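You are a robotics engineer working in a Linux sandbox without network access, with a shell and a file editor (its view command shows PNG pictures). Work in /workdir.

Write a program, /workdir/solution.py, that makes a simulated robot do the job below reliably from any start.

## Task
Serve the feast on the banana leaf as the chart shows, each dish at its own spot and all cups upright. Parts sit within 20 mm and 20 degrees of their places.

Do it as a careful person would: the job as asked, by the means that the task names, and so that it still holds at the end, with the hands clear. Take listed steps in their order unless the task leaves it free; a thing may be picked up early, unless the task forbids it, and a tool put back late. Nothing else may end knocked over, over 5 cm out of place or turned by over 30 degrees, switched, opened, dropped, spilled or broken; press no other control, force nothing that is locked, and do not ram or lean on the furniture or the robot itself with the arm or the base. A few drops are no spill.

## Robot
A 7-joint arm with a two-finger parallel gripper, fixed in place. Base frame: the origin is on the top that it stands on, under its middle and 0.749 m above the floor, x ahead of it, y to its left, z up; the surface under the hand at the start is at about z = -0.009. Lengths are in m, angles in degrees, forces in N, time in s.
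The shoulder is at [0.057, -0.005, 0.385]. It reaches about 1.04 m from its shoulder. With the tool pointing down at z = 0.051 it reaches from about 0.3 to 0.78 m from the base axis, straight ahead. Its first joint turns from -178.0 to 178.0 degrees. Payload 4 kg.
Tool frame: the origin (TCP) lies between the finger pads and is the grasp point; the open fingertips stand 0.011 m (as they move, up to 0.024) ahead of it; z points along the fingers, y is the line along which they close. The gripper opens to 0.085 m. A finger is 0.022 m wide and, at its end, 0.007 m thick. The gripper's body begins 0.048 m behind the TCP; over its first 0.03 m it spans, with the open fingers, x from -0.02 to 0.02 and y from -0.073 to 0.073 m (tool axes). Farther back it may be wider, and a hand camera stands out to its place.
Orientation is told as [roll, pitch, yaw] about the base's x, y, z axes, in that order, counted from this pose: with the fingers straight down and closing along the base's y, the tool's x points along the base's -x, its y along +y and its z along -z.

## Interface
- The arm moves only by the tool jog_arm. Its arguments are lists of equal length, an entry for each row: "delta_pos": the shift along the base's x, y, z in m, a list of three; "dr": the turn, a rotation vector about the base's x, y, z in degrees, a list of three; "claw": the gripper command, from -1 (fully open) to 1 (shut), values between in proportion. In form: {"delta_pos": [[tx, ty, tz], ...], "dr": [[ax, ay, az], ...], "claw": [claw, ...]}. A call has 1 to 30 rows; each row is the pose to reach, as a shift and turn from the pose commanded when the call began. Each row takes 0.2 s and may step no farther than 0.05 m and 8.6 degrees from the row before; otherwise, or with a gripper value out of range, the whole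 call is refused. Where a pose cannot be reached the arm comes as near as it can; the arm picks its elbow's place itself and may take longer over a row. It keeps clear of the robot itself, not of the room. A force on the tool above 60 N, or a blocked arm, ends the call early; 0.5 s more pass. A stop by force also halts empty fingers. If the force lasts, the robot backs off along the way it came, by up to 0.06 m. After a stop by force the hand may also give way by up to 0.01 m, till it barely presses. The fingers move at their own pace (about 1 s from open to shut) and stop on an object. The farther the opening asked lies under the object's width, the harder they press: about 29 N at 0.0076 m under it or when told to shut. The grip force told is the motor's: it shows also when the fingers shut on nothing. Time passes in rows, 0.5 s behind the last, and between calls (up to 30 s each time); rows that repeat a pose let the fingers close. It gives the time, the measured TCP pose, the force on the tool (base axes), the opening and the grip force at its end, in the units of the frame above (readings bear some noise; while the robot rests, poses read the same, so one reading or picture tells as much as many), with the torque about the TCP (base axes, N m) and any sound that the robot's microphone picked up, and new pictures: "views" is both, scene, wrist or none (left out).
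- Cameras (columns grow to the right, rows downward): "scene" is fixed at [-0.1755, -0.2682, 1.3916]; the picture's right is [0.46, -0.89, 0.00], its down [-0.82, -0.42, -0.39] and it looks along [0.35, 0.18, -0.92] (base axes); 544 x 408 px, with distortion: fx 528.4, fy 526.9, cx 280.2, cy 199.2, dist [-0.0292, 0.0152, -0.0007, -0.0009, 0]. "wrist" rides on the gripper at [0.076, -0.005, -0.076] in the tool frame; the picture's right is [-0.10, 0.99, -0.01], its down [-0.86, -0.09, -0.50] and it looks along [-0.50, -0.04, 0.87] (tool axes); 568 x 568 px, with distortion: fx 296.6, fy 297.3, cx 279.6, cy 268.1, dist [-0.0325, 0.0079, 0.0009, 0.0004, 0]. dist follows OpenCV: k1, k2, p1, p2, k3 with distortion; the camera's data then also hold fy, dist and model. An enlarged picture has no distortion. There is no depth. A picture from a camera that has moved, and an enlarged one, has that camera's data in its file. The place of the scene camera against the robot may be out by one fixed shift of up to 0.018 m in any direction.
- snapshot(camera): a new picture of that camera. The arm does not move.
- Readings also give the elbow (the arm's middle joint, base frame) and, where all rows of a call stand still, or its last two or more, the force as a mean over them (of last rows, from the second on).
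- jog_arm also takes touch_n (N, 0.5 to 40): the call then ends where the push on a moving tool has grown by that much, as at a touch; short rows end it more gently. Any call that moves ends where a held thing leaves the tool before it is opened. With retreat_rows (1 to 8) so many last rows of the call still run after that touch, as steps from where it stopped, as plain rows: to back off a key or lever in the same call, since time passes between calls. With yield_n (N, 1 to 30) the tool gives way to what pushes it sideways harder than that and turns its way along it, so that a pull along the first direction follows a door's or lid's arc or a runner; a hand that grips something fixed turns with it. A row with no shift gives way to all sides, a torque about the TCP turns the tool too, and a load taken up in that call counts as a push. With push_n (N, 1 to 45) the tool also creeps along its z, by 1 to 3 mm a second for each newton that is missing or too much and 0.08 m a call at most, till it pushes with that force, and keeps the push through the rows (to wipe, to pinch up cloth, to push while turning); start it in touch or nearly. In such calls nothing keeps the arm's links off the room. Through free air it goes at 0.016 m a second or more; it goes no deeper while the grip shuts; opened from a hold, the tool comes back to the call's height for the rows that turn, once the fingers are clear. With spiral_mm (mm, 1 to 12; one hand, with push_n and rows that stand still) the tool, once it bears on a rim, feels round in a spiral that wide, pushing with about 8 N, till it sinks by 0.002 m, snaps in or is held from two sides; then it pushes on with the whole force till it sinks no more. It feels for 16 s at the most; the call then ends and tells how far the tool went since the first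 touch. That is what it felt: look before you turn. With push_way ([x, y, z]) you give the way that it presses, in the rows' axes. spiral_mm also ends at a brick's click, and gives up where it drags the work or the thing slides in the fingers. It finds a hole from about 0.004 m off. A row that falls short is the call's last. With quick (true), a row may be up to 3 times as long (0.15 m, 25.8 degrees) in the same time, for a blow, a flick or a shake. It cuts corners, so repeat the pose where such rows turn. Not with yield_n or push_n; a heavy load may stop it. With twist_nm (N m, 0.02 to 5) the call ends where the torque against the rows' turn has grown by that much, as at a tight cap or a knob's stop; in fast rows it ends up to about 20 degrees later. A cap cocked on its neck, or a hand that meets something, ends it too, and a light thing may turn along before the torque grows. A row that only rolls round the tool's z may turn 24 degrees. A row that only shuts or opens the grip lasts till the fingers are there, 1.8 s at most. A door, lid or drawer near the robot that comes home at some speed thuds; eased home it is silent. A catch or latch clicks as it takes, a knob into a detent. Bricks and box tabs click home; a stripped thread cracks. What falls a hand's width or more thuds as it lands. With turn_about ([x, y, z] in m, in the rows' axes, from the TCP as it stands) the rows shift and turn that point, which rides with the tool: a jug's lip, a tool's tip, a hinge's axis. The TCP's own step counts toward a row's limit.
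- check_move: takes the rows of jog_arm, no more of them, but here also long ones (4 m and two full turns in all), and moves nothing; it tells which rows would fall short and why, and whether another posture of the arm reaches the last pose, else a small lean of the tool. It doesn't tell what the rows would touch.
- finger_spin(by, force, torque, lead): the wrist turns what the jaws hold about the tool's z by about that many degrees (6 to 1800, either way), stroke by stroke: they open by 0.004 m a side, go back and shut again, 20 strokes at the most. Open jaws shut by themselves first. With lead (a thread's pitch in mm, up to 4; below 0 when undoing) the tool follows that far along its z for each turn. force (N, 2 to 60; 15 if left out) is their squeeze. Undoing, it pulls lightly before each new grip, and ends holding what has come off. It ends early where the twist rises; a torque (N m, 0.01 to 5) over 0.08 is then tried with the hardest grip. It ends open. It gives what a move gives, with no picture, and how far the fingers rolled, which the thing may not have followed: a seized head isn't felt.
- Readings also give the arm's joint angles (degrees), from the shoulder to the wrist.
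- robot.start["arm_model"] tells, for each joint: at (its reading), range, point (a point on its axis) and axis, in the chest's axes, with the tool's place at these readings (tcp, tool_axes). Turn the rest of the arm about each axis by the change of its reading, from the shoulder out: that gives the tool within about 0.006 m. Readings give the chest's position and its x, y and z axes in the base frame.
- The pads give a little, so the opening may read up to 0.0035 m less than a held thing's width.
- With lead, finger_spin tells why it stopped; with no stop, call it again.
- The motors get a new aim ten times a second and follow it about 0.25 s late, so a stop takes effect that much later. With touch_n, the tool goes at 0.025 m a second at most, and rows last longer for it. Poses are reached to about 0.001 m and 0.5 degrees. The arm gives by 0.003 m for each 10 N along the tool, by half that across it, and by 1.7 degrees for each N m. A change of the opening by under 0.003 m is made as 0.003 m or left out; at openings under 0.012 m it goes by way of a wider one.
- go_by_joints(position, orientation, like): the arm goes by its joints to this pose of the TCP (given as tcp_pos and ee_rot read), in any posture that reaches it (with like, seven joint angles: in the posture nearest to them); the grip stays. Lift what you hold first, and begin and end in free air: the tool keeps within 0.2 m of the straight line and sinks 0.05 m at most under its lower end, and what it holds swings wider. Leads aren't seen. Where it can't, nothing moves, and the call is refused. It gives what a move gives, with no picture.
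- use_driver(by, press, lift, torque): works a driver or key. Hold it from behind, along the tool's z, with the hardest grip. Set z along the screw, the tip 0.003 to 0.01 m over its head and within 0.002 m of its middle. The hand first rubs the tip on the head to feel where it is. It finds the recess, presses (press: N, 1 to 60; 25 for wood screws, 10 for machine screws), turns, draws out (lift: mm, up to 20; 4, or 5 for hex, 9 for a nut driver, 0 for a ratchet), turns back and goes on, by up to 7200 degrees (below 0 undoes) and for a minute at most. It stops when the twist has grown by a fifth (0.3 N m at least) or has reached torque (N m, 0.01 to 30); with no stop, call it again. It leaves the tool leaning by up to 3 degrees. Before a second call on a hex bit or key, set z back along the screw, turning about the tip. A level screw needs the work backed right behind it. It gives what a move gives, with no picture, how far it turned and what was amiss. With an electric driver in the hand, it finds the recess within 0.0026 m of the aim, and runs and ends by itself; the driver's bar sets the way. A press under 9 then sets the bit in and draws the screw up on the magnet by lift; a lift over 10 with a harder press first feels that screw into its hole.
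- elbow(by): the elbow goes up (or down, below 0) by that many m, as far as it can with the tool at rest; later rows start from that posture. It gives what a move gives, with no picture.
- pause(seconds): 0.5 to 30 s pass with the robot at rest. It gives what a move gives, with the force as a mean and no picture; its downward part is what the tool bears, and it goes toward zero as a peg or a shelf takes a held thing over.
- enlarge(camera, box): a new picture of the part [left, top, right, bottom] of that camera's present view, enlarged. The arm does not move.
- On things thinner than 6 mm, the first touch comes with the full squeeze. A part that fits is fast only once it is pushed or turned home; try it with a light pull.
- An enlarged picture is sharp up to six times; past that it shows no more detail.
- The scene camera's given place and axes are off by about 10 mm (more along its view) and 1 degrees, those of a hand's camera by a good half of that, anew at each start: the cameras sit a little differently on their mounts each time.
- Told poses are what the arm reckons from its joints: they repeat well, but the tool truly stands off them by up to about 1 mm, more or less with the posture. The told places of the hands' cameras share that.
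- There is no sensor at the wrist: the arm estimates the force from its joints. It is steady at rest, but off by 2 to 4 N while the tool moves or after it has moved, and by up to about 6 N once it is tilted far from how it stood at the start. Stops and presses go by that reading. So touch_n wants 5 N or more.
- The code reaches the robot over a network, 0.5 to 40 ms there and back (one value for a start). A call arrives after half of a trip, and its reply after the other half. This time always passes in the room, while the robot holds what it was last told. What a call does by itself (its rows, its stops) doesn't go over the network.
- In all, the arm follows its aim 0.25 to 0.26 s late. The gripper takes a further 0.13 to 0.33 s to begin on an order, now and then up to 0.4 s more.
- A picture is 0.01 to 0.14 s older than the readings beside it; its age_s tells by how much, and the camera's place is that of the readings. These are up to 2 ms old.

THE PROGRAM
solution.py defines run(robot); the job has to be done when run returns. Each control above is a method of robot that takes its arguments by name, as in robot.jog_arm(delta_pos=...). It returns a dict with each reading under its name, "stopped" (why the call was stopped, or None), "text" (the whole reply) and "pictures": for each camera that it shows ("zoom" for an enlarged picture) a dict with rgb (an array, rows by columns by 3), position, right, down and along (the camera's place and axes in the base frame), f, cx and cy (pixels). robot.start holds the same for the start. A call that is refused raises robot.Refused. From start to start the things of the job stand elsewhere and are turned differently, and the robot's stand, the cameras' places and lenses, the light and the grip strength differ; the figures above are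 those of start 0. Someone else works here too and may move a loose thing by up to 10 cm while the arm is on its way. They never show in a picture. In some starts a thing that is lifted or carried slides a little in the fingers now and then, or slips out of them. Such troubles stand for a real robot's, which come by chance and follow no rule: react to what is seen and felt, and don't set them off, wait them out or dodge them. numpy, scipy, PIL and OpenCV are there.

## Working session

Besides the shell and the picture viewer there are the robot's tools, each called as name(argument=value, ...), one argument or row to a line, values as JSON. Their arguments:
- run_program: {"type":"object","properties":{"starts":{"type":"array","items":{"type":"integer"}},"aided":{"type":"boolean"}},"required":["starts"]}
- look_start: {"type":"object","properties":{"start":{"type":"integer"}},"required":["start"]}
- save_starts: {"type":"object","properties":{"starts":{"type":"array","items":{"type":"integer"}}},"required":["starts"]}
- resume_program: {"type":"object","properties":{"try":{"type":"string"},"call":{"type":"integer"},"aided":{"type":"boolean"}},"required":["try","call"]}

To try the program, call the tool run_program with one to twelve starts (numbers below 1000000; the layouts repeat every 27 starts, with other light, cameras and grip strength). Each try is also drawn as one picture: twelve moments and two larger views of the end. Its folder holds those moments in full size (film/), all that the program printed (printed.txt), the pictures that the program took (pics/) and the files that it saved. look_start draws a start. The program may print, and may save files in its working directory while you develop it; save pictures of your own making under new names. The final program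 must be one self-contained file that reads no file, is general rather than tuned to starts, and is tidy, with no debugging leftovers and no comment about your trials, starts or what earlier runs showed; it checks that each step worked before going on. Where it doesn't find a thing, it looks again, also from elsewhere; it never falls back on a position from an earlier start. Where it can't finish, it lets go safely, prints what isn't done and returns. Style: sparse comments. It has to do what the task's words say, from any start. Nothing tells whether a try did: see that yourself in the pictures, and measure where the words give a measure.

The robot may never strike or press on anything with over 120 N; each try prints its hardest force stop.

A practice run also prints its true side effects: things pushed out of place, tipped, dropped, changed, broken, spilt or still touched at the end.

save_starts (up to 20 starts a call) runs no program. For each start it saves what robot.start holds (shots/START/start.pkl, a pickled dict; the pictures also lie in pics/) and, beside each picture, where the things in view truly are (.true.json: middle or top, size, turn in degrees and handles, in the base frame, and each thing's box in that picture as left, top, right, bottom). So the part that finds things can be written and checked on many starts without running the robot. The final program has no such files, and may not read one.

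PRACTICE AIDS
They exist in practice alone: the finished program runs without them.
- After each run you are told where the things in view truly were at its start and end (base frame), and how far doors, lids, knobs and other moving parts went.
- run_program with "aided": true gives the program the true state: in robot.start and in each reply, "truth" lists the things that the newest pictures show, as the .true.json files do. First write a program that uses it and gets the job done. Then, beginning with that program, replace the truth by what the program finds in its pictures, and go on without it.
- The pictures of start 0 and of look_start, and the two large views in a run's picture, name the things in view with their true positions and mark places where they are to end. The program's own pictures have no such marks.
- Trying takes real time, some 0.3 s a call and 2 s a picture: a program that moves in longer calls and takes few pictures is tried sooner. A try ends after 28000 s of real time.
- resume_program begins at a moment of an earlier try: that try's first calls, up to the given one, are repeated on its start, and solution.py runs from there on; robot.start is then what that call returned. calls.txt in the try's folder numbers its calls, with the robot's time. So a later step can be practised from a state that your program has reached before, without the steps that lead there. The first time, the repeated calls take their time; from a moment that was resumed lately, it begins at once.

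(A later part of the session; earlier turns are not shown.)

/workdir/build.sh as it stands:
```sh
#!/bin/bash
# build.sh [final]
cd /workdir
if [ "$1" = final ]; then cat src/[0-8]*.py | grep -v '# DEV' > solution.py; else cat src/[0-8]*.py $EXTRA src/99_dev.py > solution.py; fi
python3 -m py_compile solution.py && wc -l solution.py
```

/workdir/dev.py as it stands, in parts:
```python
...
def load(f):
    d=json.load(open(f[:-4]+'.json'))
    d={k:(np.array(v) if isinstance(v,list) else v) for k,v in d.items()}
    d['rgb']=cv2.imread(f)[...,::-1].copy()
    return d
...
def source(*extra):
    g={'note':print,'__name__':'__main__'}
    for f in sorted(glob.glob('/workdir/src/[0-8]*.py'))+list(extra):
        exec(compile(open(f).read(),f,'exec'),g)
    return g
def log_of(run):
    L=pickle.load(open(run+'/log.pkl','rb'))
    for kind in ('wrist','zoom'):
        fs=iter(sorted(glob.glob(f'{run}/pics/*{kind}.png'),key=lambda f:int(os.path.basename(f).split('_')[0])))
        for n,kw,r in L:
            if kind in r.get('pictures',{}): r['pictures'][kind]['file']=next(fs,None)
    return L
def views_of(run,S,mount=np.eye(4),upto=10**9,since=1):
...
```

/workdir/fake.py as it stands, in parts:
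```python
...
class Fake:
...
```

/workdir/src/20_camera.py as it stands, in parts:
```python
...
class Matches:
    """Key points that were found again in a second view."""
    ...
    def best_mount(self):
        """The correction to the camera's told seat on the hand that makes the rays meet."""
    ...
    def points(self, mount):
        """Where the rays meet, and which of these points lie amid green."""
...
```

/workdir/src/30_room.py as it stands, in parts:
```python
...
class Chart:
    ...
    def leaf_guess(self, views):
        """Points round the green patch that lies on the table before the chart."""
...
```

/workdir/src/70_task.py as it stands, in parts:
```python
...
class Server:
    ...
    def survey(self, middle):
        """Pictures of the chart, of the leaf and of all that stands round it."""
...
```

```bash
cd /workdir && cat src/50_arm.py src/60_travel.py src/70_task.py src/99_dev.py
```

```text
# ---------------------------------------------------------------- the arm

class Kinematics:
    """Foretells, for many poses or ways at once, the postures that the arm will take."""

    def __init__(self, start):
        model = start['arm_model']
        chest = pose(start['chest position'], np.array(start['chest axes']).T)
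        self.points = apply(chest, np.array(model['point']))
        self.axes = unit(np.array(model['axis']) @ rot(chest).T)
        self.tool = chest @ pose(model['tcp'], turn(turn_vector(np.array(model['tool_axes']).T)))
        self.zero = np.radians(model['at'])
        self.low, self.high = np.radians(model['range']).T
        self.twists = np.zeros((7, 4, 4))
        self.twists[:, :3, :3] = np.cross(np.eye(3), self.axes[:, None])
        self.twists[:, :3, 3] = np.cross(self.points, self.axes)

    def forward(self, angles):
        by = (angles - self.zero)[..., None, None]
        links = np.eye(4) + np.sin(by) * self.twists + (1 - np.cos(by)) * (self.twists @ self.twists)
        for k in range(1, 7):
            links[:, k] = links[:, k - 1] @ links[:, k]
        joints = dot(rot(links), self.points[:, None]) + pos(links)
        return links[:, 6] @ self.tool, joints, dot(rot(links), self.axes[:, None])

    def solve(self, angles, goals, rounds):
        """The nearest postures that reach the goals, their joints' places, and which of them do."""
        for left in range(rounds, -1, -1):
            tool, joints, axes = self.forward(angles)
            spin = 0.5 * np.cross(rot(tool), rot(goals), axisa=-2, axisb=-2).sum(-2)
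            error = np.concatenate([pos(goals) - pos(tool), 0.3 * spin], -1)
            if not left or norm(error).max() < 5e-4:
                return angles, joints, norm(error) < 1.5e-3
            slope = np.concatenate([np.cross(axes, pos(tool)[:, None] - joints), 0.3 * axes], -1)
            for _ in range(2):
                square = slope.swapaxes(1, 2) @ slope + 1e-4 * np.eye(6)
                step = (slope @ np.linalg.solve(square, error[..., None]))[..., 0]
                slope[np.where(step > 0, angles >= self.high, angles <= self.low)] = 0
            step /= np.maximum(1, abs(step).max(-1, keepdims=True) / 0.4)
            angles = np.clip(angles + step, self.low, self.high)

    def postures(self, goals):
        """For each goal, postures with the elbow up and to either side, and which are real."""
        polar = to_polar(goals)
        seeds = np.array([[[angle + side, 0.5, 1.5 * side, 1.6, -side, 1.0, np.clip(roll, -2.6, 2.6)]
                           for side in (0, -0.35, 0.35, -0.8, 0.8)]
                          for angle, roll in polar[:, [0, 5]]])
        angles, _, found = self.solve(seeds.reshape(-1, 7), np.repeat(goals, seeds.shape[1], 0), 20)
        return angles.reshape(seeds.shape), found.reshape(seeds.shape[:2])

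    def strain(self, angles):
        room = np.minimum(angles - self.low, self.high - angles)
        return np.sum(np.maximum(0, 1 - room / 0.2) ** 2, -1)

    def rehearse(self, angles, ways, room):
        """The cost of each way (infinite where it can't be gone) and the posture at its end."""
        worst = np.zeros(len(ways))
        angles = np.array(np.broadcast_to(angles, (len(ways), 7)))
        for goals in ways.swapaxes(0, 1):
            live = np.flatnonzero(np.isfinite(worst))
            if not len(live):
                break
            after, joints, found = self.solve(angles[live], goals[live], 4)
            shoulder, elbow, wrist, flange = joints[:, [1, 3, 5, 6]].swapaxes(0, 1)
            upper = np.linspace(shoulder, elbow, 9)[3:]
            lower = np.concatenate([np.linspace(elbow, wrist, 7), np.linspace(wrist, flange, 4)[1:]])
            gap = np.minimum(post_clearance(upper).min(0) - 0.01,
                             np.minimum(body_clearance(lower), room.clearance(lower)).min(0)) - 0.048
            jump = abs(after - angles[live]).max(-1)
            swivel = abs(unit(np.cross(elbow - shoulder, wrist - elbow))[:, 2])
            cost = (self.strain(after) + 3 * np.maximum(0, 1 - gap / 0.03) + 3 * np.maximum(0, jump - 0.35)
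                    + 3 * np.maximum(0, swivel - 0.35) + 20 * room.stray(lower).max(0))
            worst[live] = np.where(found & (gap > 0), np.maximum(worst[live], cost), np.inf)
            angles[live] = after
        return worst, angles


class Arm:
    """Sends the moves and keeps the latest readings."""

    def __init__(self, robot):
        self.robot = robot
        self.kinematics = Kinematics(robot.start)
        self.reading = robot.start
        self.aim = self.tool
        self.asked = FULL_OPEN
        self.mount = np.eye(4)

    @property
    def tool(self):
        axes = Rotation.from_euler('xyz', self.reading['ee_rot'], degrees=True).as_matrix()
        return pose(self.reading['tcp_pos'], axes @ TOLD_ZERO)

    @property
    def angles(self):
        return np.radians(self.reading['joint angles'])

    @property
    def opening(self):
        return self.reading['gripper_width']

    @property
    def squeeze(self):
        return self.reading['gripper_force']

    def rows(self, way):
        return dict(delta_pos=(pos(way) - pos(self.aim)).tolist(),
                    dr=np.degrees(turn_vector(rot(way) @ rot(self.aim).T)).tolist(),
                    claw=[float(1 - 2 * self.asked / FULL_OPEN)] * len(way))

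    def arrived(self, goal):
        distance, angle = gap_between(self.tool, goal)
        there = not self.reading['stopped'] and distance < 0.004 and angle < 0.03
        self.aim = goal if there else self.tool
        return there

    def follow(self, way, opening=None, **options):
        """Go along the poses; tell whether the last one was reached."""
        if opening is not None:
            self.asked = np.clip(opening, 0, FULL_OPEN)
        for part in np.array_split(way, -(-len(way) // 20)):
            self.reading = self.robot.jog_arm(**self.rows(part), **options)
            if not self.arrived(part[-1]):
                return False
        return True

    def move(self, goal, step=0.04, **options):
        return self.follow(line(self.aim, goal, step), **options)

    def grip(self, opening):
        self.follow(self.aim[None], opening)

    def accepts(self, way):
        keep = np.unique(np.linspace(0, len(way) - 1, 30).round().astype(int))
        return 'short' not in self.robot.check_move(**self.rows(way[keep]))['text']

    def take_posture(self, goal, angles):
        told = Rotation.from_matrix(rot(goal) @ TOLD_ZERO).as_euler('xyz', degrees=True)
        try:
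            self.reading = self.robot.go_by_joints(position=pos(goal).tolist(), orientation=told.tolist(),
                                                   like=np.degrees(angles).tolist())
        except self.robot.Refused:
            return False
        return self.arrived(goal)

    def look(self):
        self.reading = self.robot.jog_arm(**self.rows(self.aim[None]), views='wrist')
        return View(self.reading['pictures']['wrist'], self.tool, self.opening, self.mount)


# ---------------------------------------------------------------- getting about

class Pilot:
    """Takes the empty hand from place to place, clear of the room and of the robot itself."""

    def __init__(self, arm, room):
        self.arm, self.room = arm, room
        self.hull = hand_points(FULL_OPEN, 0.015)
        first = View(arm.reading['pictures']['wrist'], arm.tool, FULL_OPEN, arm.mount)
        camera = np.linalg.inv(arm.tool) @ first.frame
        self.eye = pos(camera)
        self.gaze = rot(camera) @ first.local_rays(first.middle * (1, 0.67))[0]
        self.focal = first.focal[0]

    def hand_gap(self, ways):
        points = apply(ways, self.hull).astype(np.float32)
        return np.minimum(self.room.clearance(points), body_clearance(points)).min(-1)

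    def crowding(self, ways):
        """A cost for coming nearer to anything on the way than its two ends must."""
        gaps = self.hand_gap(ways)
        wanted = np.clip(gaps[:, [0, -1]].min(1), 0.004, 0.04)
        least = gaps.min(1)
        return np.where(least > 0.4 * wanted, 3 * np.maximum(0, 1 - least / wanted), np.inf)

    @staticmethod
    def perch(frames):
        """Poses high over the given ones, where the arm is free to change its posture."""
        polar = to_polar(frames)
        polar[..., :3] = np.clip(polar[..., :3], (-1.6, 0.38, HIGH), (1.5, 0.45, 0.46))
        polar[..., 3:5] *= 0.5
        return from_polar(polar)

    def travel(self, goals, costs=0.0, tails=None, opening=None):
        """Go to the best goal from which its tail can be gone on; give its index, or None."""
        arm, kinematics = self.arm, self.arm.kinematics
        tails = goals[:, None] if tails is None else tails
        costs = costs + 0.1 * abs(to_polar(goals)[:, 5] - to_polar(arm.aim)[5])
        options = []
        for lowest, tuck in ((0.0, 0.0), (0.15, 0.8), (HIGH, 0.5)):
            level = np.maximum(lowest, np.minimum(pos(goals)[:, 2], 0.2))
            first = at_height(arm.aim, np.maximum(level, pos(arm.aim)[2]))
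            last = at_height(goals, np.maximum(level, pos(goals)[:, 2]))
            ways = joined(line(arm.aim, first), arc(first, last, tuck=tuck), line(last, goals))
            effort = self.crowding(ways) + lowest + kinematics.rehearse(arm.angles, joined(ways, tails), self.room)[0]
            best = np.argmin(costs + effort)
            options.append((costs[best] + effort[best], best, ways[best], None))
            if options[-1][0] < costs.min() + 0.5:
                break
        else:
            perches = self.perch(goals)
            ways = arc(perches, goals)
            postures, real = kinematics.postures(perches)
            which = np.nonzero(real)[0]
            if len(which):
                effort = kinematics.rehearse(postures[real], joined(ways, tails)[which], self.room)[0]
                total = effort + 0.6 + (costs + self.crowding(ways))[which]
                best = np.argmin(total)
                options.append((total[best], which[best], ways[which[best]], postures[real][best]))
        for total, index, way, posture in sorted(options, key=lambda option: option[0]):
            if not np.isfinite(total):
                break
            note('travel', np.round([o[0] for o in options], 2), posture is not None, to_polar(goals[index]).round(2))  # DEV
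            if posture is not None:
                self.rise()
                if not arm.take_posture(self.perch(goals[index]), posture):
                    raise Trouble('the arm could not change its posture')
            if not arm.follow(way, opening):
                raise Trouble('the arm stopped on its way')
            return index
        return None

    def rise(self):
        arm = self.arm
        lifted = at_height(arm.aim, max(pos(arm.aim)[2], 0.15))
        arm.follow(joined(line(arm.aim, lifted), arc(lifted, self.perch(lifted))))

    def look_at(self, target, distance, way=-Z, roll=0.0):
        """A picture of the target, taken as nearly along the given way as the arm allows."""
        outward = bearing(target - PIVOT)
        leans = np.array(list(product((0, -0.3, 0.3), (0, -0.3, 0.3, -0.6, 0.6), (0,))))
        rolls = np.radians((0, -50, 50, -100, 100, -150, 150))
        level = about(Z, outward + rolls) @ DOWN
        level = turn(-lean_to(level @ self.gaze)) @ level
        axes = (turn(lean_to(way) + leans @ about(Z, outward).T)[:, None] @ level).reshape(-1, 3, 3)
        goals = pose(target - axes @ (self.eye + distance * self.gaze), axes)
        costs = (3 * norm(leans)[:, None] + 0.4 * abs(rolls - roll)).ravel()
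        fit = (self.hand_gap(goals) > 0.02) & within_reach(goals) & (apply(goals, self.hull)[..., 2].min(1) > 0.09)
        keep = np.flatnonzero(fit)[np.argsort(costs[fit])[:24]]
        if not len(keep) or self.travel(goals[keep], costs[keep], opening=FULL_OPEN) is None:
            return None
        return self.arm.look()


def within_reach(frames):
    span = norm(pos(backed(frames, 0.31)) - PIVOT - 0.385 * Z)
    return (span > 0.252) & (span < 0.728)


# ---------------------------------------------------------------- the job

class Server:
    def __init__(self, robot):
        self.arm = Arm(robot)
        self.room = Room()
        self.pilot = Pilot(self.arm, self.room)

    def find_setting(self):
        """Look round from high up till the chart and the leaf are found."""
        arm = self.arm
        angle = to_polar(arm.aim)[0]
        lifted = shifted(arm.aim, 0.03 * Z - 0.02 * heading(angle))
        arm.follow(joined(line(arm.aim, lifted),
                          line(lifted, pose(PIVOT + 0.38 * heading(angle) + 0.42 * Z, rot(arm.aim)))))
        views = []
        for sweep, lean in (((48, 16, -16, -48), 0.42), ((-64, -32, 0, 32, 64), 0.6)):
            for step in np.radians(sweep) * (1 if angle > 0 else -1):
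                if self.pilot.travel(from_polar([[step, 0.33, 0.46, 0, -lean, 0]]), opening=FULL_OPEN) is not None:
                    views.append(arm.look())
            try:
                points, green = Matches(views).points(arm.mount)
                chart = Chart(views, points[green])
                leaf = chart.leaf_guess(views)
            except Trouble:
                continue
            self.room.chart = chart
            return views, (leaf.min(0) + leaf.max(0)) / 2
        raise Trouble('the chart and the leaf were not found')

    def survey(self, middle):
        """Pictures of the chart, of the leaf and of all that stands round it."""
        chart = self.room.chart
        side = np.sign((pos(self.arm.aim) - middle) @ chart.right) * chart.right
        distance = 0.0013 * self.pilot.focal
        stops = [(middle + u * side + v * chart.back, distance)
                 for u, v in ((0.4, 0.13), (0.42, -0.13), (0.21, -0.16), (0.2, 0.05), (0, -0.08),
                              (-0.2, 0.05), (-0.21, -0.16), (-0.42, -0.13), (-0.4, 0.13))]
        stops[4:4] = [(chart.middle, 1.15 * distance, unit(chart.back - 1.2 * Z - k * side), 0.0)
                      for k in (0.55, 0, -0.55)]
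        return [view for stop in stops if (view := self.pilot.look_at(*stop))]


def run(robot):
    server = Server(robot)
    views, middle = server.find_setting()
    note(middle, server.room.chart.middle, server.room.chart.back)
    views += server.survey(middle)
    note(len(views))


_run = run
def run(robot):
    import pickle, time
    log = [('start', {}, robot.start)]
    class Spy:
        start, Refused = robot.start, robot.Refused
        def __getattr__(self, name):
            def call(**kw):
                try:
                    r = getattr(robot, name)(**kw)
                except robot.Refused as e:
                    log.append((name, kw, {'refused': str(e)})); raise
                log.append((name, kw, r))
                return r
            return call
    import builtins
    out = open('dev.txt', 'w')
    t0 = time.time()
    def note(*a):
        out.write('[%d %.0fs] ' % (len(log) - 1, time.time() - t0) + ' '.join(map(str, a)) + '\n'); out.flush()
    globals()['note'] = note
    np.set_printoptions(precision=4, suppress=True, linewidth=200)
    try:
        _run(Spy())
    finally:
        note('end cpu', time.process_time())
        for _, _, r in log:
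            for p in r.get('pictures', {}).values():
                p.pop('rgb', None)
        pickle.dump(log, open('log.pkl', 'wb'))
```

View /workdir/start0/pics/000_scene.png

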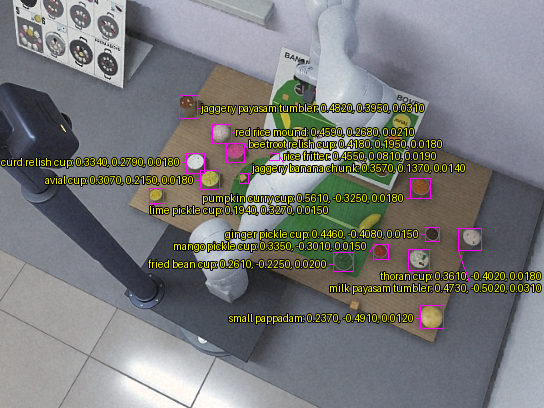

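View /workdir/start0/pics/000_wrist.png

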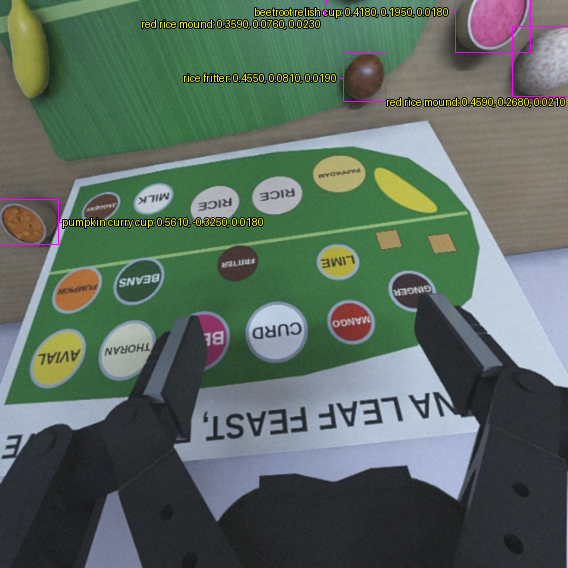

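```bash
cd /workdir && cat tmp/a.py && python3 -c "
import json
d=json.load(open('shots/0/pics/000_scene.true.json'))
print(d.keys())
for t in d['things']: print(t)
"
```

```text
import sys;sys.path.insert(0,'/workdir')
from fake import *
import time
S=source();S['note']=lambda *a:None
for s in (34,40,41,46):
    run=f'runs/010_start{s}';V=views_of(run,S);t0=time.time()
    pts,g=S['Matches'](V).points(np.eye(4));ch=S['Chart'](V,pts[g]);leaf=ch.leaf_guess(V);mid=(leaf.min(0)+leaf.max(0))/2
    print(s,g.sum(),ch.middle,np.degrees(S['bearing'](ch.back)),np.degrees(np.arccos(ch.frame[2,2])),ch.high-ch.low,mid,time.time()-t0)
    st=log_of(run)[0][2];st['pictures']['wrist']['rgb']=V[0].rgb
    R=Fake(S,st);sv=S['Server'](R)
    try: sv.find_setting()
    except Exception as e: print(repr(e),R.t)
    sv.room.chart=ch;t0=time.time();print(len(sv.survey(mid)),R.t,R.joints,time.time()-t0)
dict_keys(['time_s', 'things'])
{'name': 'thoran cup', 'centre': [0.361, -0.402, 0.018], 'size': [0.051, 0.051, 0.03], 'yaw': -25.0, 'tilt': 0, 'foot_top_z': [0.003, 0.033], 'box': [408, 249, 429, 270]}
{'name': 'curd relish cup', 'centre': [0.334, 0.279, 0.018], 'size': [0.051, 0.051, 0.03], 'yaw': 165.0, 'tilt': 0, 'foot_top_z': [0.003, 0.033], 'box': [186, 153, 204, 173]}
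{'name': 'beetroot relish cup', 'centre': [0.418, 0.195, 0.018], 'size': [0.051, 0.051, 0.03], 'yaw': 64.0, 'tilt': 0, 'foot_top_z': [0.003, 0.033], 'box': [226, 143, 244, 162]}
{'name': 'avial cup', 'centre': [0.307, 0.215, 0.018], 'size': [0.051, 0.051, 0.03], 'yaw': 159.0, 'tilt': 0, 'foot_top_z': [0.003, 0.033], 'box': [200, 170, 219, 189]}
{'name': 'fried bean cup', 'centre': [0.261, -0.225, 0.02], 'size': [0.051, 0.051, 0.03], 'yaw': 45.0, 'tilt': 0, 'foot_top_z': [0.005, 0.035], 'box': [333, 252, 353, 271]}
{'name': 'pumpkin curry cup', 'centre': [0.561, -0.325, 0.018], 'size': [0.051, 0.051, 0.03], 'yaw': 74.0, 'tilt': 0, 'foot_top_z': [0.003, 0.033], 'box': [410, 178, 430, 198]}
{'name': 'ginger pickle cup', 'centre': [0.446, -0.408, 0.015], 'size': [0.037, 0.037, 0.024], 'yaw': 33.0, 'tilt': 0, 'foot_top_z': [0.003, 0.027], 'box': [425, 227, 439, 241]}
{'name': 'mango pickle cup', 'centre': [0.335, -0.301, 0.015], 'size': [0.037, 0.037, 0.024], 'yaw': -33.0, 'tilt': 0, 'foot_top_z': [0.003, 0.027], 'box': [373, 244, 388, 259]}
{'name': 'lime pickle cup', 'centre': [0.194, 0.327, 0.015], 'size': [0.037, 0.037, 0.024], 'yaw': 23.0, 'tilt': 0, 'foot_top_z': [0.003, 0.027], 'box': [149, 188, 163, 203]}
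{'name': 'jaggery payasam tumbler', 'centre': [0.482, 0.395, 0.031], 'size': [0.047, 0.047, 0.056], 'yaw': -11.0, 'tilt': 0, 'foot_top_z': [0.003, 0.059], 'box': [179, 95, 197, 118]}
{'name': 'milk payasam tumbler', 'centre': [0.473, -0.502, 0.031], 'size': [0.047, 0.047, 0.056], 'yaw': -56.0, 'tilt': 0, 'foot_top_z': [0.003, 0.059], 'box': [458, 228, 481, 250]}
{'name': 'red rice mound', 'centre': [0.359, 0.076, 0.023], 'size': [0.056, 0.056, 0.037], 'yaw': 17.0, 'tilt': 0, 'foot_top_z': [0.005, 0.042]}
{'name': 'red rice mound', 'centre': [0.459, 0.268, 0.021], 'size': [0.056, 0.056, 0.037], 'yaw': 72.0, 'tilt': 0, 'foot_top_z': [0.003, 0.04], 'box': [212, 124, 231, 143]}
{'name': 'small pappadam', 'centre': [0.237, -0.491, 0.012], 'size': [0.058, 0.058, 0.019], 'yaw': 124.0, 'tilt': 0, 'foot_top_z': [0.003, 0.022], 'box': [420, 305, 443, 328]}
{'name': 'rice fritter', 'centre': [0.455, 0.081, 0.019], 'size': [0.04, 0.04, 0.028], 'yaw': 75.0, 'tilt': 0, 'foot_top_z': [0.005, 0.033], 'box': [269, 153, 279, 160]}
{'name': 'jaggery banana chunk', 'centre': [0.357, 0.137, 0.014], 'size': [0.02, 0.02, 0.018], 'yaw': -22.0, 'tilt': 0, 'foot_top_z': [0.005, 0.023], 'box': [239, 173, 248, 183]}
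```

```bash
cd /workdir && python3 - <<'E'
import re
s=open('src/70_task.py').read()
s=s.replace("""                points, green = Matches(views).points(arm.mount)
""","""                points, green = self.calibrate(views)
""")
s=s.replace("""    def find_setting(self):
""","""    def calibrate(self, views):
        \"\"\"Correct the camera's seat on the hand; give the key points that the views share.\"\"\"
        matches = Matches(views)
        self.arm.mount = matches.best_mount()
        for view in views:
            view.frame = view.told @ self.arm.mount
        return matches.points(self.arm.mount)

    def find_setting(self):
""")
open('src/70_task.py','w').write(s)
E
cat > tmp/a.py <<'E'
import sys;sys.path.insert(0,'/workdir')
from fake import *
import time
S=source()
for s in (34,40,41,46):
    S['note']=lambda *a:None
    run=f'runs/010_start{s}';V=views_of(run,S);t0=time.time()
    st=log_of(run)[0][2];st['pictures']['wrist']['rgb']=V[0].rgb
    R=Fake(S,st);sv=S['Server'](R)
    pts,g=sv.calibrate(V);ch=S['Chart'](V,pts[g]);leaf=ch.leaf_guess(V);mid=(leaf.min(0)+leaf.max(0))/2
    print(s,g.sum(),ch.middle,np.degrees(S['bearing'](ch.back)),np.degrees(np.arccos(ch.frame[2,2])),ch.high-ch.low,mid,time.time()-t0)
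    try: sv.find_setting()
    except Exception as e: print(repr(e),R.t)
    S['note']=lambda *a:print('   ',round(R.t),*a)
    sv.room.chart=ch;t0=time.time();print(len(sv.survey(mid)),R.t,R.joints,time.time()-t0)
E
python3 tmp/a.py
```

```text
34 160 [ 0.5964 -0.2113  0.1175] -51.305202535356 59.77107850049467 [0.376 0.226 0.   ] [ 0.4485 -0.0645  0.007 ] 0.4091787338256836
Trouble('the chart and the leaf were not found') 27.59999999999999
    28 travel [0.08] False [-1.21  0.38  0.3   0.05 -0.15  0.  ]
    34 travel [0.97 1.06 1.26 1.27] False [-1.4   0.24  0.3  -0.15  0.02 -2.01]
    41 travel [1.1] False [-0.53  0.17  0.3   0.05  0.15  0.  ]
    52 travel [0.] False [-0.72  0.29  0.3   0.05 -0.15  0.01]
    59 travel [1.3] False [-0.62  0.38  0.39  0.47 -0.51  0.23]
    65 travel [1.17 1.22 1.37 0.71] True [-0.08  0.35  0.35 -0.49 -0.64 -0.26]
    79 travel [0.47] False [ 0.08  0.44  0.35 -0.77 -0.24 -0.4 ]
    86 travel [0.69 0.82 0.95 0.64] True [-0.01  0.27  0.3   0.05 -0.15  0.01]
    93 travel [0.] False [ 0.03  0.51  0.3   0.05 -0.15  0.  ]
    99 travel [0.] False [ 0.4   0.43  0.3   0.05 -0.15  0.  ]
    106 travel [0.] False [ 0.44  0.64  0.3   0.05 -0.15  0.  ]
    112 travel [0.] False [ 0.1   0.72  0.3   0.05 -0.15  0.  ]
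12 117.43289008393393 2 0.7625885009765625
40 66 [0.6189 0.1532 0.12  ] 49.081219873764624 60.37439508455513 [0.368 0.222 0.   ] [ 0.51   -0.0195  0.007 ] 0.3517177104949951
Trouble('the chart and the leaf were not found') 42.89973132998096
    43 travel [0.] False [ 0.99  0.35  0.31  0.08 -0.21 -0.02]
    49 travel [0.9] False [ 1.31  0.19  0.32  0.09  0.09 -0.04]
    57 travel [0.71] False [-0.34  0.15  0.31  0.22  0.    1.2 ]
    65 travel [0.36] False [ 0.44  0.3   0.31  0.08 -0.21 -0.02]
    72 travel [0.91] False [ 0.22  0.36  0.42  0.18 -0.65  0.06]
    78 travel [0.47] False [ 0.05  0.36  0.4   0.42 -0.71 -0.73]
    84 travel [0.73 0.96 1.15 0.72] True [-0.22  0.45  0.37  0.92 -0.16  0.43]
    92 travel [0.04] False [-0.18  0.34  0.31  0.08 -0.21 -0.02]
    99 travel [0.] False [-0.17  0.58  0.31  0.08 -0.21 -0.01]
    105 travel [0.] False [-0.49  0.51  0.31  0.08 -0.21 -0.01]
    112 travel [0.] False [-0.51  0.72  0.31  0.08 -0.21 -0.01]
    117 travel [0.9] False [-0.21  0.7   0.28  0.08 -0.51  0.  ]
12 121.72038854794718 4 0.5460610389709473
41 87 [0.3592 0.401  0.1262] 46.08591980492735 60.5205310240217 [0.4   0.244 0.   ] [0.2385 0.228  0.007 ] 0.3447725772857666
Trouble('the chart and the leaf were not found') 28.618854036395284
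    29 travel [0.] False [ 1.59  0.54  0.28 -0.   -0.18  0.01]
    34 travel [0.45] False [ 1.92  0.44  0.28  0.15 -0.1   0.99]
    41 travel [0.41] False [ 1.66  0.24  0.28  0.16 -0.09  1.09]
    49 travel [0.11] False [ 1.38  0.34  0.28 -0.   -0.18  0.02]
    57 travel [1.28 1.43 1.66 1.88] False [ 1.24  0.38  0.41 -0.48 -0.33  2.3 ]
    64 travel [0.87] False [ 0.81  0.31  0.39  0.18 -0.64  1.92]
    75 travel [0.92 1.35 1.58 1.12] False [ 0.47  0.3   0.33  0.75 -0.55  1.36]
    84 travel [1.19 1.34 1.75 1.34] False [0.68 0.24 0.28 0.17 0.07 2.01]
    92 travel [0.2] False [ 0.32  0.31  0.28  0.   -0.18  0.02]
    103 travel [0.9] False [-0.4   0.25  0.28  0.17  0.07  2.  ]
    110 travel [0.2] False [-0.4   0.36  0.28 -0.   -0.18  0.02]
    119 travel [0.] False [ 0.07  0.49  0.28 -0.   -0.18  0.01]
12 125.71885403639527 1 0.871283769607544
46 45 [ 0.4931 -0.2483  0.1262] -39.189920241909924 59.15020880268181 [0.38  0.228 0.   ] [ 0.3105 -0.126   0.007 ] 0.31092214584350586
Trouble('the chart and the leaf were not found') 30.02839221972691
    30 travel [0.31] False [-1.4   0.45  0.25 -0.01 -0.08  0.02]
    37 travel [0.31] False [-1.9   0.31  0.25 -0.01 -0.08  0.03]
    44 travel [0.91] False [-1.65  0.18  0.26 -0.02  0.22  0.05]
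    50 travel [0.03] False [-1.12  0.27  0.25 -0.01 -0.08  0.03]
    57 travel [0.95] False [-0.75  0.32  0.35  0.34 -0.43  0.22]
    64 travel [0.93] False [-0.45  0.32  0.36 -0.16 -0.45 -0.07]
    71 travel [0.13] False [-0.16  0.3   0.3  -0.69 -0.46 -0.35]
    77 travel [0.98] False [-0.02  0.22  0.25 -0.06  0.05 -2.1 ]
    84 travel [0.23] False [-0.03  0.34  0.25 -0.01 -0.08  0.02]
    94 travel [0.43] False [ 0.45  0.22  0.25 -0.01 -0.08  0.04]
    101 travel [0.43] False [ 0.58  0.42  0.25 -0.01 -0.08  0.02]
    107 travel [0.33] False [ 0.15  0.53  0.25 -0.01 -0.08  0.02]
12 113.82839221972694 1 0.47809553146362305
```

```bash
cd /workdir && ./build.sh
```

```text
775 solution.py
```

run_program(
  starts=[217,229,230,236],
  aided=true,
)

```text
start 217: the program ran to its end; ended at 110 s after 48 calls; force stops 0; side effects: none; picture: runs/011_start217/film.png
truly, at the start (base frame, m): thoran cup middle [0.257, -0.3, 0.023], turned 129.0 degrees; curd relish cup middle [0.415, 0.243, 0.025], turned -131.0 degrees; beetroot relish cup middle [0.565, -0.195, 0.023], turned -19.0 degrees; avial cup middle [0.302, 0.307, 0.023], turned -33.0 degrees; fried bean cup middle [0.497, 0.426, 0.023], turned -77.0 degrees; pumpkin curry cup middle [0.465, -0.345, 0.023], turned 126.0 degrees; ginger pickle cup middle [0.256, 0.418, 0.02], turned 33.0 degrees; mango pickle cup middle [0.323, -0.147, 0.022], turned -59.0 degrees; lime pickle cup middle [0.365, -0.331, 0.02], turned 141.0 degrees; jaggery payasam tumbler middle [0.341, 0.39, 0.036], turned 66.0 degrees; milk payasam tumbler middle [0.115, -0.164, 0.019], turned -83.0 degrees; red rice mound middle [0.206, 0.302, 0.026], turned -76.0 degrees; red rice mound middle [0.383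, 0.137, 0.028], turned -15.0 degrees; small pappadam middle [0.248, -0.217, 0.018], turned -140.0 degrees; rice fritter middle [0.334, 0.235, 0.024], turned -35.0 degrees; jaggery banana chunk middle [0.452, 0.519, 0.006], turned 38.0 degrees
truly, at the end (base frame, m): thoran cup middle [0.257, -0.3, 0.023], turned 129.0 degrees; curd relish cup middle [0.415, 0.243, 0.025], turned -131.0 degrees; beetroot relish cup middle [0.565, -0.195, 0.023], turned -19.0 degrees; avial cup middle [0.302, 0.307, 0.023], turned -33.0 degrees; fried bean cup middle [0.497, 0.426, 0.023], turned -77.0 degrees; pumpkin curry cup middle [0.465, -0.345, 0.023], turned 126.0 degrees; ginger pickle cup middle [0.256, 0.418, 0.02], turned 33.0 degrees; mango pickle cup middle [0.323, -0.147, 0.022], turned -59.0 degrees; lime pickle cup middle [0.365, -0.331, 0.02], turned 141.0 degrees; jaggery payasam tumbler middle [0.341, 0.39, 0.036], turned 66.0 degrees; milk payasam tumbler middle [0.115, -0.164, 0.019], turned -83.0 degrees; red rice mound middle [0.206, 0.302, 0.026], turned -76.0 degrees; red rice mound middle [0.383, 0.137, 0.028], turned -15.0 degrees; small pappadam middle [0.248, -0.217, 0.018], turned -140.0 degrees; rice fritter middle [0.334, 0.235, 0.024], turned -35.0 degrees; jaggery banana chunk middle [0.452, 0.519, 0.006], turned 38.0 degrees

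start 229: the program ran to its end; ended at 98 s after 46 calls; force stops 0; side effects: none; picture: runs/011_start229/film.png
truly, at the start (base frame, m): thoran cup middle [0.285, 0.352, 0.018], turned 27.0 degrees; curd relish cup middle [0.216, 0.194, 0.018], turned -137.0 degrees; beetroot relish cup middle [0.274, 0.128, 0.018], turned 172.0 degrees; avial cup middle [0.772, -0.059, 0.018], turned 63.0 degrees; fried bean cup middle [0.586, -0.36, 0.006], turned -31.0 degrees; pumpkin curry cup middle [0.328, 0.215, 0.018], turned -165.0 degrees; ginger pickle cup middle [0.806, -0.185, 0.015], turned -16.0 degrees; mango pickle cup middle [0.157, 0.094, 0.015], turned -140.0 degrees; lime pickle cup middle [0.635, -0.208, 0.015], turned 7.0 degrees; jaggery payasam tumbler middle [0.239, 0.255, 0.031], turned -169.0 degrees; milk payasam tumbler middle [0.856, -0.099, 0.031], turned -3.0 degrees; red rice mound middle [0.388, 0.074, 0.023], turned -3.0 degrees; red rice mound middle [0.736, -0.229, 0.021], turned -28.0 degrees; small pappadam middle [0.883, -0.235, 0.004], turned -30.0 degrees; rice fritter middle [0.416, 0.2, 0.018], turned -119.0 degrees; jaggery banana chunk middle [0.31, 0.297, 0.011], turned -12.0 degrees
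truly, at the end (base frame, m): thoran cup middle [0.285, 0.352, 0.018], turned 27.0 degrees; beetroot relish cup middle [0.274, 0.128, 0.018], turned 172.0 degrees; avial cup middle [0.772, -0.059, 0.018], turned 63.0 degrees; fried bean cup middle [0.586, -0.36, 0.006], turned -31.0 degrees; ginger pickle cup middle [0.806, -0.185, 0.015], turned -16.0 degrees; mango pickle cup middle [0.157, 0.094, 0.015], turned -140.0 degrees; lime pickle cup middle [0.635, -0.208, 0.015], turned 7.0 degrees; milk payasam tumbler middle [0.856, -0.099, 0.031], turned -3.0 degrees; red rice mound middle [0.388, 0.074, 0.023], turned -3.0 degrees; red rice mound middle [0.736, -0.229, 0.021], turned -28.0 degrees; small pappadam middle [0.883, -0.235, 0.004], turned -30.0 degrees; rice fritter middle [0.416, 0.2, 0.018], turned -119.0 degrees; jaggery banana chunk middle [0.565, -0.169, 0.014], turned -95.0 degrees; small banana middle [0.666, -0.102, 0.018], turned -122.0 degrees; banana leaf middle [0.495, 0.006, 0.003], turned -41.0 degrees; feast chart middle [0.644, 0.177, 0.127], turned -41.0 degrees

start 230: the program ran to its end; ended at 108 s after 46 calls; force stops 0; side effects: none; picture: runs/011_start230/film.png
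truly, at the start (base frame, m): thoran cup middle [0.022, 0.52, 0.019], turned -5.0 degrees; curd relish cup middle [0.423, -0.046, 0.019], turned 11.0 degrees; beetroot relish cup middle [0.004, 0.406, 0.019], turned -15.0 degrees; avial cup middle [0.224, 0.009, 0.019], turned 82.0 degrees; fried bean cup middle [-0.013, 0.587, 0.019], turned 59.0 degrees; pumpkin curry cup middle [0.549, 0.151, 0.019], turned -25.0 degrees; ginger pickle cup middle [-0.085, 0.464, 0.015], turned 110.0 degrees; mango pickle cup middle [-0.204, 0.392, 0.015], turned -3.0 degrees; lime pickle cup middle [0.366, 0.0, 0.015], turned -25.0 degrees; jaggery payasam tumbler middle [0.094, 0.569, 0.032], turned -2.0 degrees; milk payasam tumbler middle [0.464, -0.111, 0.032], turned 13.0 degrees; red rice mound middle [-0.077, 0.366, 0.022], turned 126.0 degrees; red rice mound middle [0.202, 0.341, 0.024], turned -120.0 degrees; small pappadam middle [0.334, 0.181, 0.015], turned 1.0 degrees; rice fritter middle [0.507, 0.042, 0.017], turned 139.0 degrees; jaggery banana chunk middle [-0.154, 0.34, 0.012], turned -119.0 degrees
truly, at the end (base frame, m): thoran cup middle [0.022, 0.52, 0.019], turned -5.0 degrees; curd relish cup middle [0.423, -0.046, 0.019], turned 11.0 degrees; beetroot relish cup middle [0.004, 0.406, 0.019], turned -15.0 degrees; avial cup middle [0.224, 0.009, 0.019], turned 82.0 degrees; fried bean cup middle [-0.013, 0.587, 0.019], turned 59.0 degrees; pumpkin curry cup middle [0.549, 0.151, 0.019], turned -25.0 degrees; ginger pickle cup middle [-0.085, 0.464, 0.015], turned 110.0 degrees; mango pickle cup middle [-0.204, 0.392, 0.015], turned -3.0 degrees; lime pickle cup middle [0.366, 0.0, 0.015], turned -25.0 degrees; jaggery payasam tumbler middle [0.094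, 0.569, 0.032], turned -2.0 degrees; milk payasam tumbler middle [0.464, -0.111, 0.032], turned 13.0 degrees; red rice mound middle [-0.077, 0.366, 0.022], turned 126.0 degrees; red rice mound middle [0.202, 0.341, 0.024], turned -120.0 degrees; small pappadam middle [0.334, 0.181, 0.015], turned 1.0 degrees; rice fritter middle [0.507, 0.042, 0.017], turned 139.0 degrees; jaggery banana chunk middle [-0.154, 0.34, 0.012], turned -119.0 degrees

start 236: the program ran to its end; ended at 124 s after 59 calls; force stops 0; side effects: none; picture: runs/011_start236/film.png
truly, at the start (base frame, m): thoran cup middle [0.224, 0.432, 0.024], turned 170.0 degrees; curd relish cup middle [0.115, 0.418, 0.024], turned 0.0 degrees; beetroot relish cup middle [0.638, 0.14, 0.024], turned 58.0 degrees; avial cup middle [0.569, -0.126, 0.024], turned -108.0 degrees; fried bean cup middle [0.393, -0.066, 0.024], turned 97.0 degrees; pumpkin curry cup middle [0.1, 0.327, 0.024], turned -119.0 degrees; ginger pickle cup middle [0.678, 0.024, 0.021], turned 67.0 degrees; mango pickle cup middle [0.128, 0.528, 0.021], turned -11.0 degrees; lime pickle cup middle [0.501, -0.06, 0.021], turned 48.0 degrees; jaggery payasam tumbler middle [0.164, 0.293, 0.038], turned -79.0 degrees; milk payasam tumbler middle [0.627, -0.179, 0.024], turned 148.0 degrees; red rice mound middle [0.349, 0.226, 0.029], turned 58.0 degrees; small pappadam middle [0.485, -0.214, 0.018], turned -16.0 degrees; rice fritter middle [0.034, 0.254, 0.023], turned -68.0 degrees; jaggery banana chunk middle [-0.073, 0.375, 0.018], turned -93.0 degrees; jaggery banana chunk middle [0.456, -0.023, 0.018], turned -88.0 degrees
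truly, at the end (base frame, m): thoran cup middle [0.224, 0.432, 0.024], turned 170.0 degrees; curd relish cup middle [0.115, 0.418, 0.024], turned 0.0 degrees; beetroot relish cup middle [0.638, 0.14, 0.024], turned 58.0 degrees; avial cup middle [0.569, -0.126, 0.024], turned -108.0 degrees; fried bean cup middle [0.393, -0.066, 0.024], turned 97.0 degrees; pumpkin curry cup middle [0.1, 0.327, 0.024], turned -119.0 degrees; ginger pickle cup middle [0.678, 0.024, 0.021], turned 67.0 degrees; mango pickle cup middle [0.128, 0.528, 0.021], turned -11.0 degrees; lime pickle cup middle [0.501, -0.06, 0.021], turned 48.0 degrees; jaggery payasam tumbler middle [0.164, 0.293, 0.038], turned -79.0 degrees; milk payasam tumbler middle [0.627, -0.179, 0.024], turned 148.0 degrees; red rice mound middle [0.349, 0.226, 0.029], turned 58.0 degrees; small pappadam middle [0.485, -0.214, 0.018], turned -16.0 degrees; rice fritter middle [0.034, 0.254, 0.023], turned -68.0 degrees; jaggery banana chunk middle [-0.073, 0.375, 0.018], turned -93.0 degrees; jaggery banana chunk middle [0.456, -0.023, 0.018], turned -88.0 degrees
```

```bash
cd /workdir && ls runs/011_start230 runs/011_start230/pics | head -60 && cat runs/011_start230/dev.txt && cat tile.py && python3 tile.py tmp/t.png 5 $(ls runs/011_start230/pics/*wrist.png | tail -n +2)
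```

```text
runs/011_start230:
calls.txt
dev.txt
film
film.png
log.pkl
pics
printed.txt
solution.py

runs/011_start230/pics:
000_scene.json
000_scene.png
000_wrist.json
000_wrist.png
004_wrist.json
004_wrist.png
006_wrist.json
006_wrist.png
009_wrist.json
009_wrist.png
011_wrist.json
011_wrist.png
015_wrist.json
015_wrist.png
019_wrist.json
019_wrist.png
023_wrist.json
023_wrist.png
027_wrist.json
027_wrist.png
031_wrist.json
031_wrist.png
035_wrist.json
035_wrist.png
039_wrist.json
039_wrist.png
045_wrist.json
045_wrist.png
049_wrist.json
049_wrist.png
053_wrist.json
053_wrist.png
057_wrist.json
057_wrist.png
061_wrist.json
061_wrist.png
[1 2s] travel [0.13] False [ 0.84  0.33  0.46 -0.   -0.42  0.  ]
[3 5s] travel [0.] False [ 0.28  0.33  0.46 -0.   -0.42 -0.  ]
[5 7s] travel [0.] False [-0.28  0.33  0.46  0.   -0.42  0.  ]
[7 10s] travel [0.] False [-0.84  0.33  0.46  0.   -0.42 -0.  ]
[9 12s] [0.246  0.2295 0.007 ] [0.3544 0.4008 0.138 ] [ 0.6995  0.7146 -0.    ]
[9 12s] travel [0.] False [ 0.07  0.5   0.33 -0.03 -0.14  0.01]
[12 17s] travel [0.] False [-0.39  0.36  0.33 -0.03 -0.14  0.01]
[15 21s] travel [0.17] False [-0.16  0.16  0.33 -0.03 -0.14  0.02]
[18 25s] travel [0.17] False [ 0.32  0.32  0.33 -0.03 -0.14  0.01]
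[21 30s] travel [0.71] False [ 0.38  0.26  0.38  0.74 -0.51  1.45]
[24 35s] travel [0.96] False [ 0.83  0.26  0.45  0.13 -0.68  1.9 ]
[27 40s] travel [1.44 1.59 1.82 1.77] False [ 0.95  0.24  0.43 -0.07 -0.72  0.9 ]
[30 45s] travel [0.9  2.55 2.21 0.89] True [ 0.91  0.15  0.33 -0.03 -0.14  0.02]
[34 52s] travel [0.2] False [ 1.37  0.35  0.33 -0.03 -0.14  0.01]
[37 57s] travel [0.46] False [ 1.63  0.24  0.33  0.1  -0.09  1.09]
[40 61s] travel [0.36] False [ 1.9   0.44  0.33  0.09 -0.1   0.99]
[43 66s] travel [0.1] False [ 1.58  0.54  0.33 -0.03 -0.14  0.01]
[46 71s] 16
[46 71s] end cpu 1.687345909
import sys,cv2,numpy as np
def tile(ims,cols,out,size=None):
    if size: ims=[cv2.resize(i,size,interpolation=cv2.INTER_AREA) for i in ims]
    h=max(i.shape[0] for i in ims);w=max(i.shape[1] for i in ims)
    rows=-(-len(ims)//cols)
    o=np.zeros((rows*h,cols*w,3),np.uint8)
    for k,i in enumerate(ims):
        if i.ndim==2: i=np.dstack([i]*3)
        o[k//cols*h:k//cols*h+i.shape[0],k%cols*w:k%cols*w+i.shape[1]]=i
    cv2.imwrite(out,o)
if __name__=='__main__':
    tile([cv2.imread(f) for f in sys.argv[3:]],int(sys.argv[2]),sys.argv[1])
```

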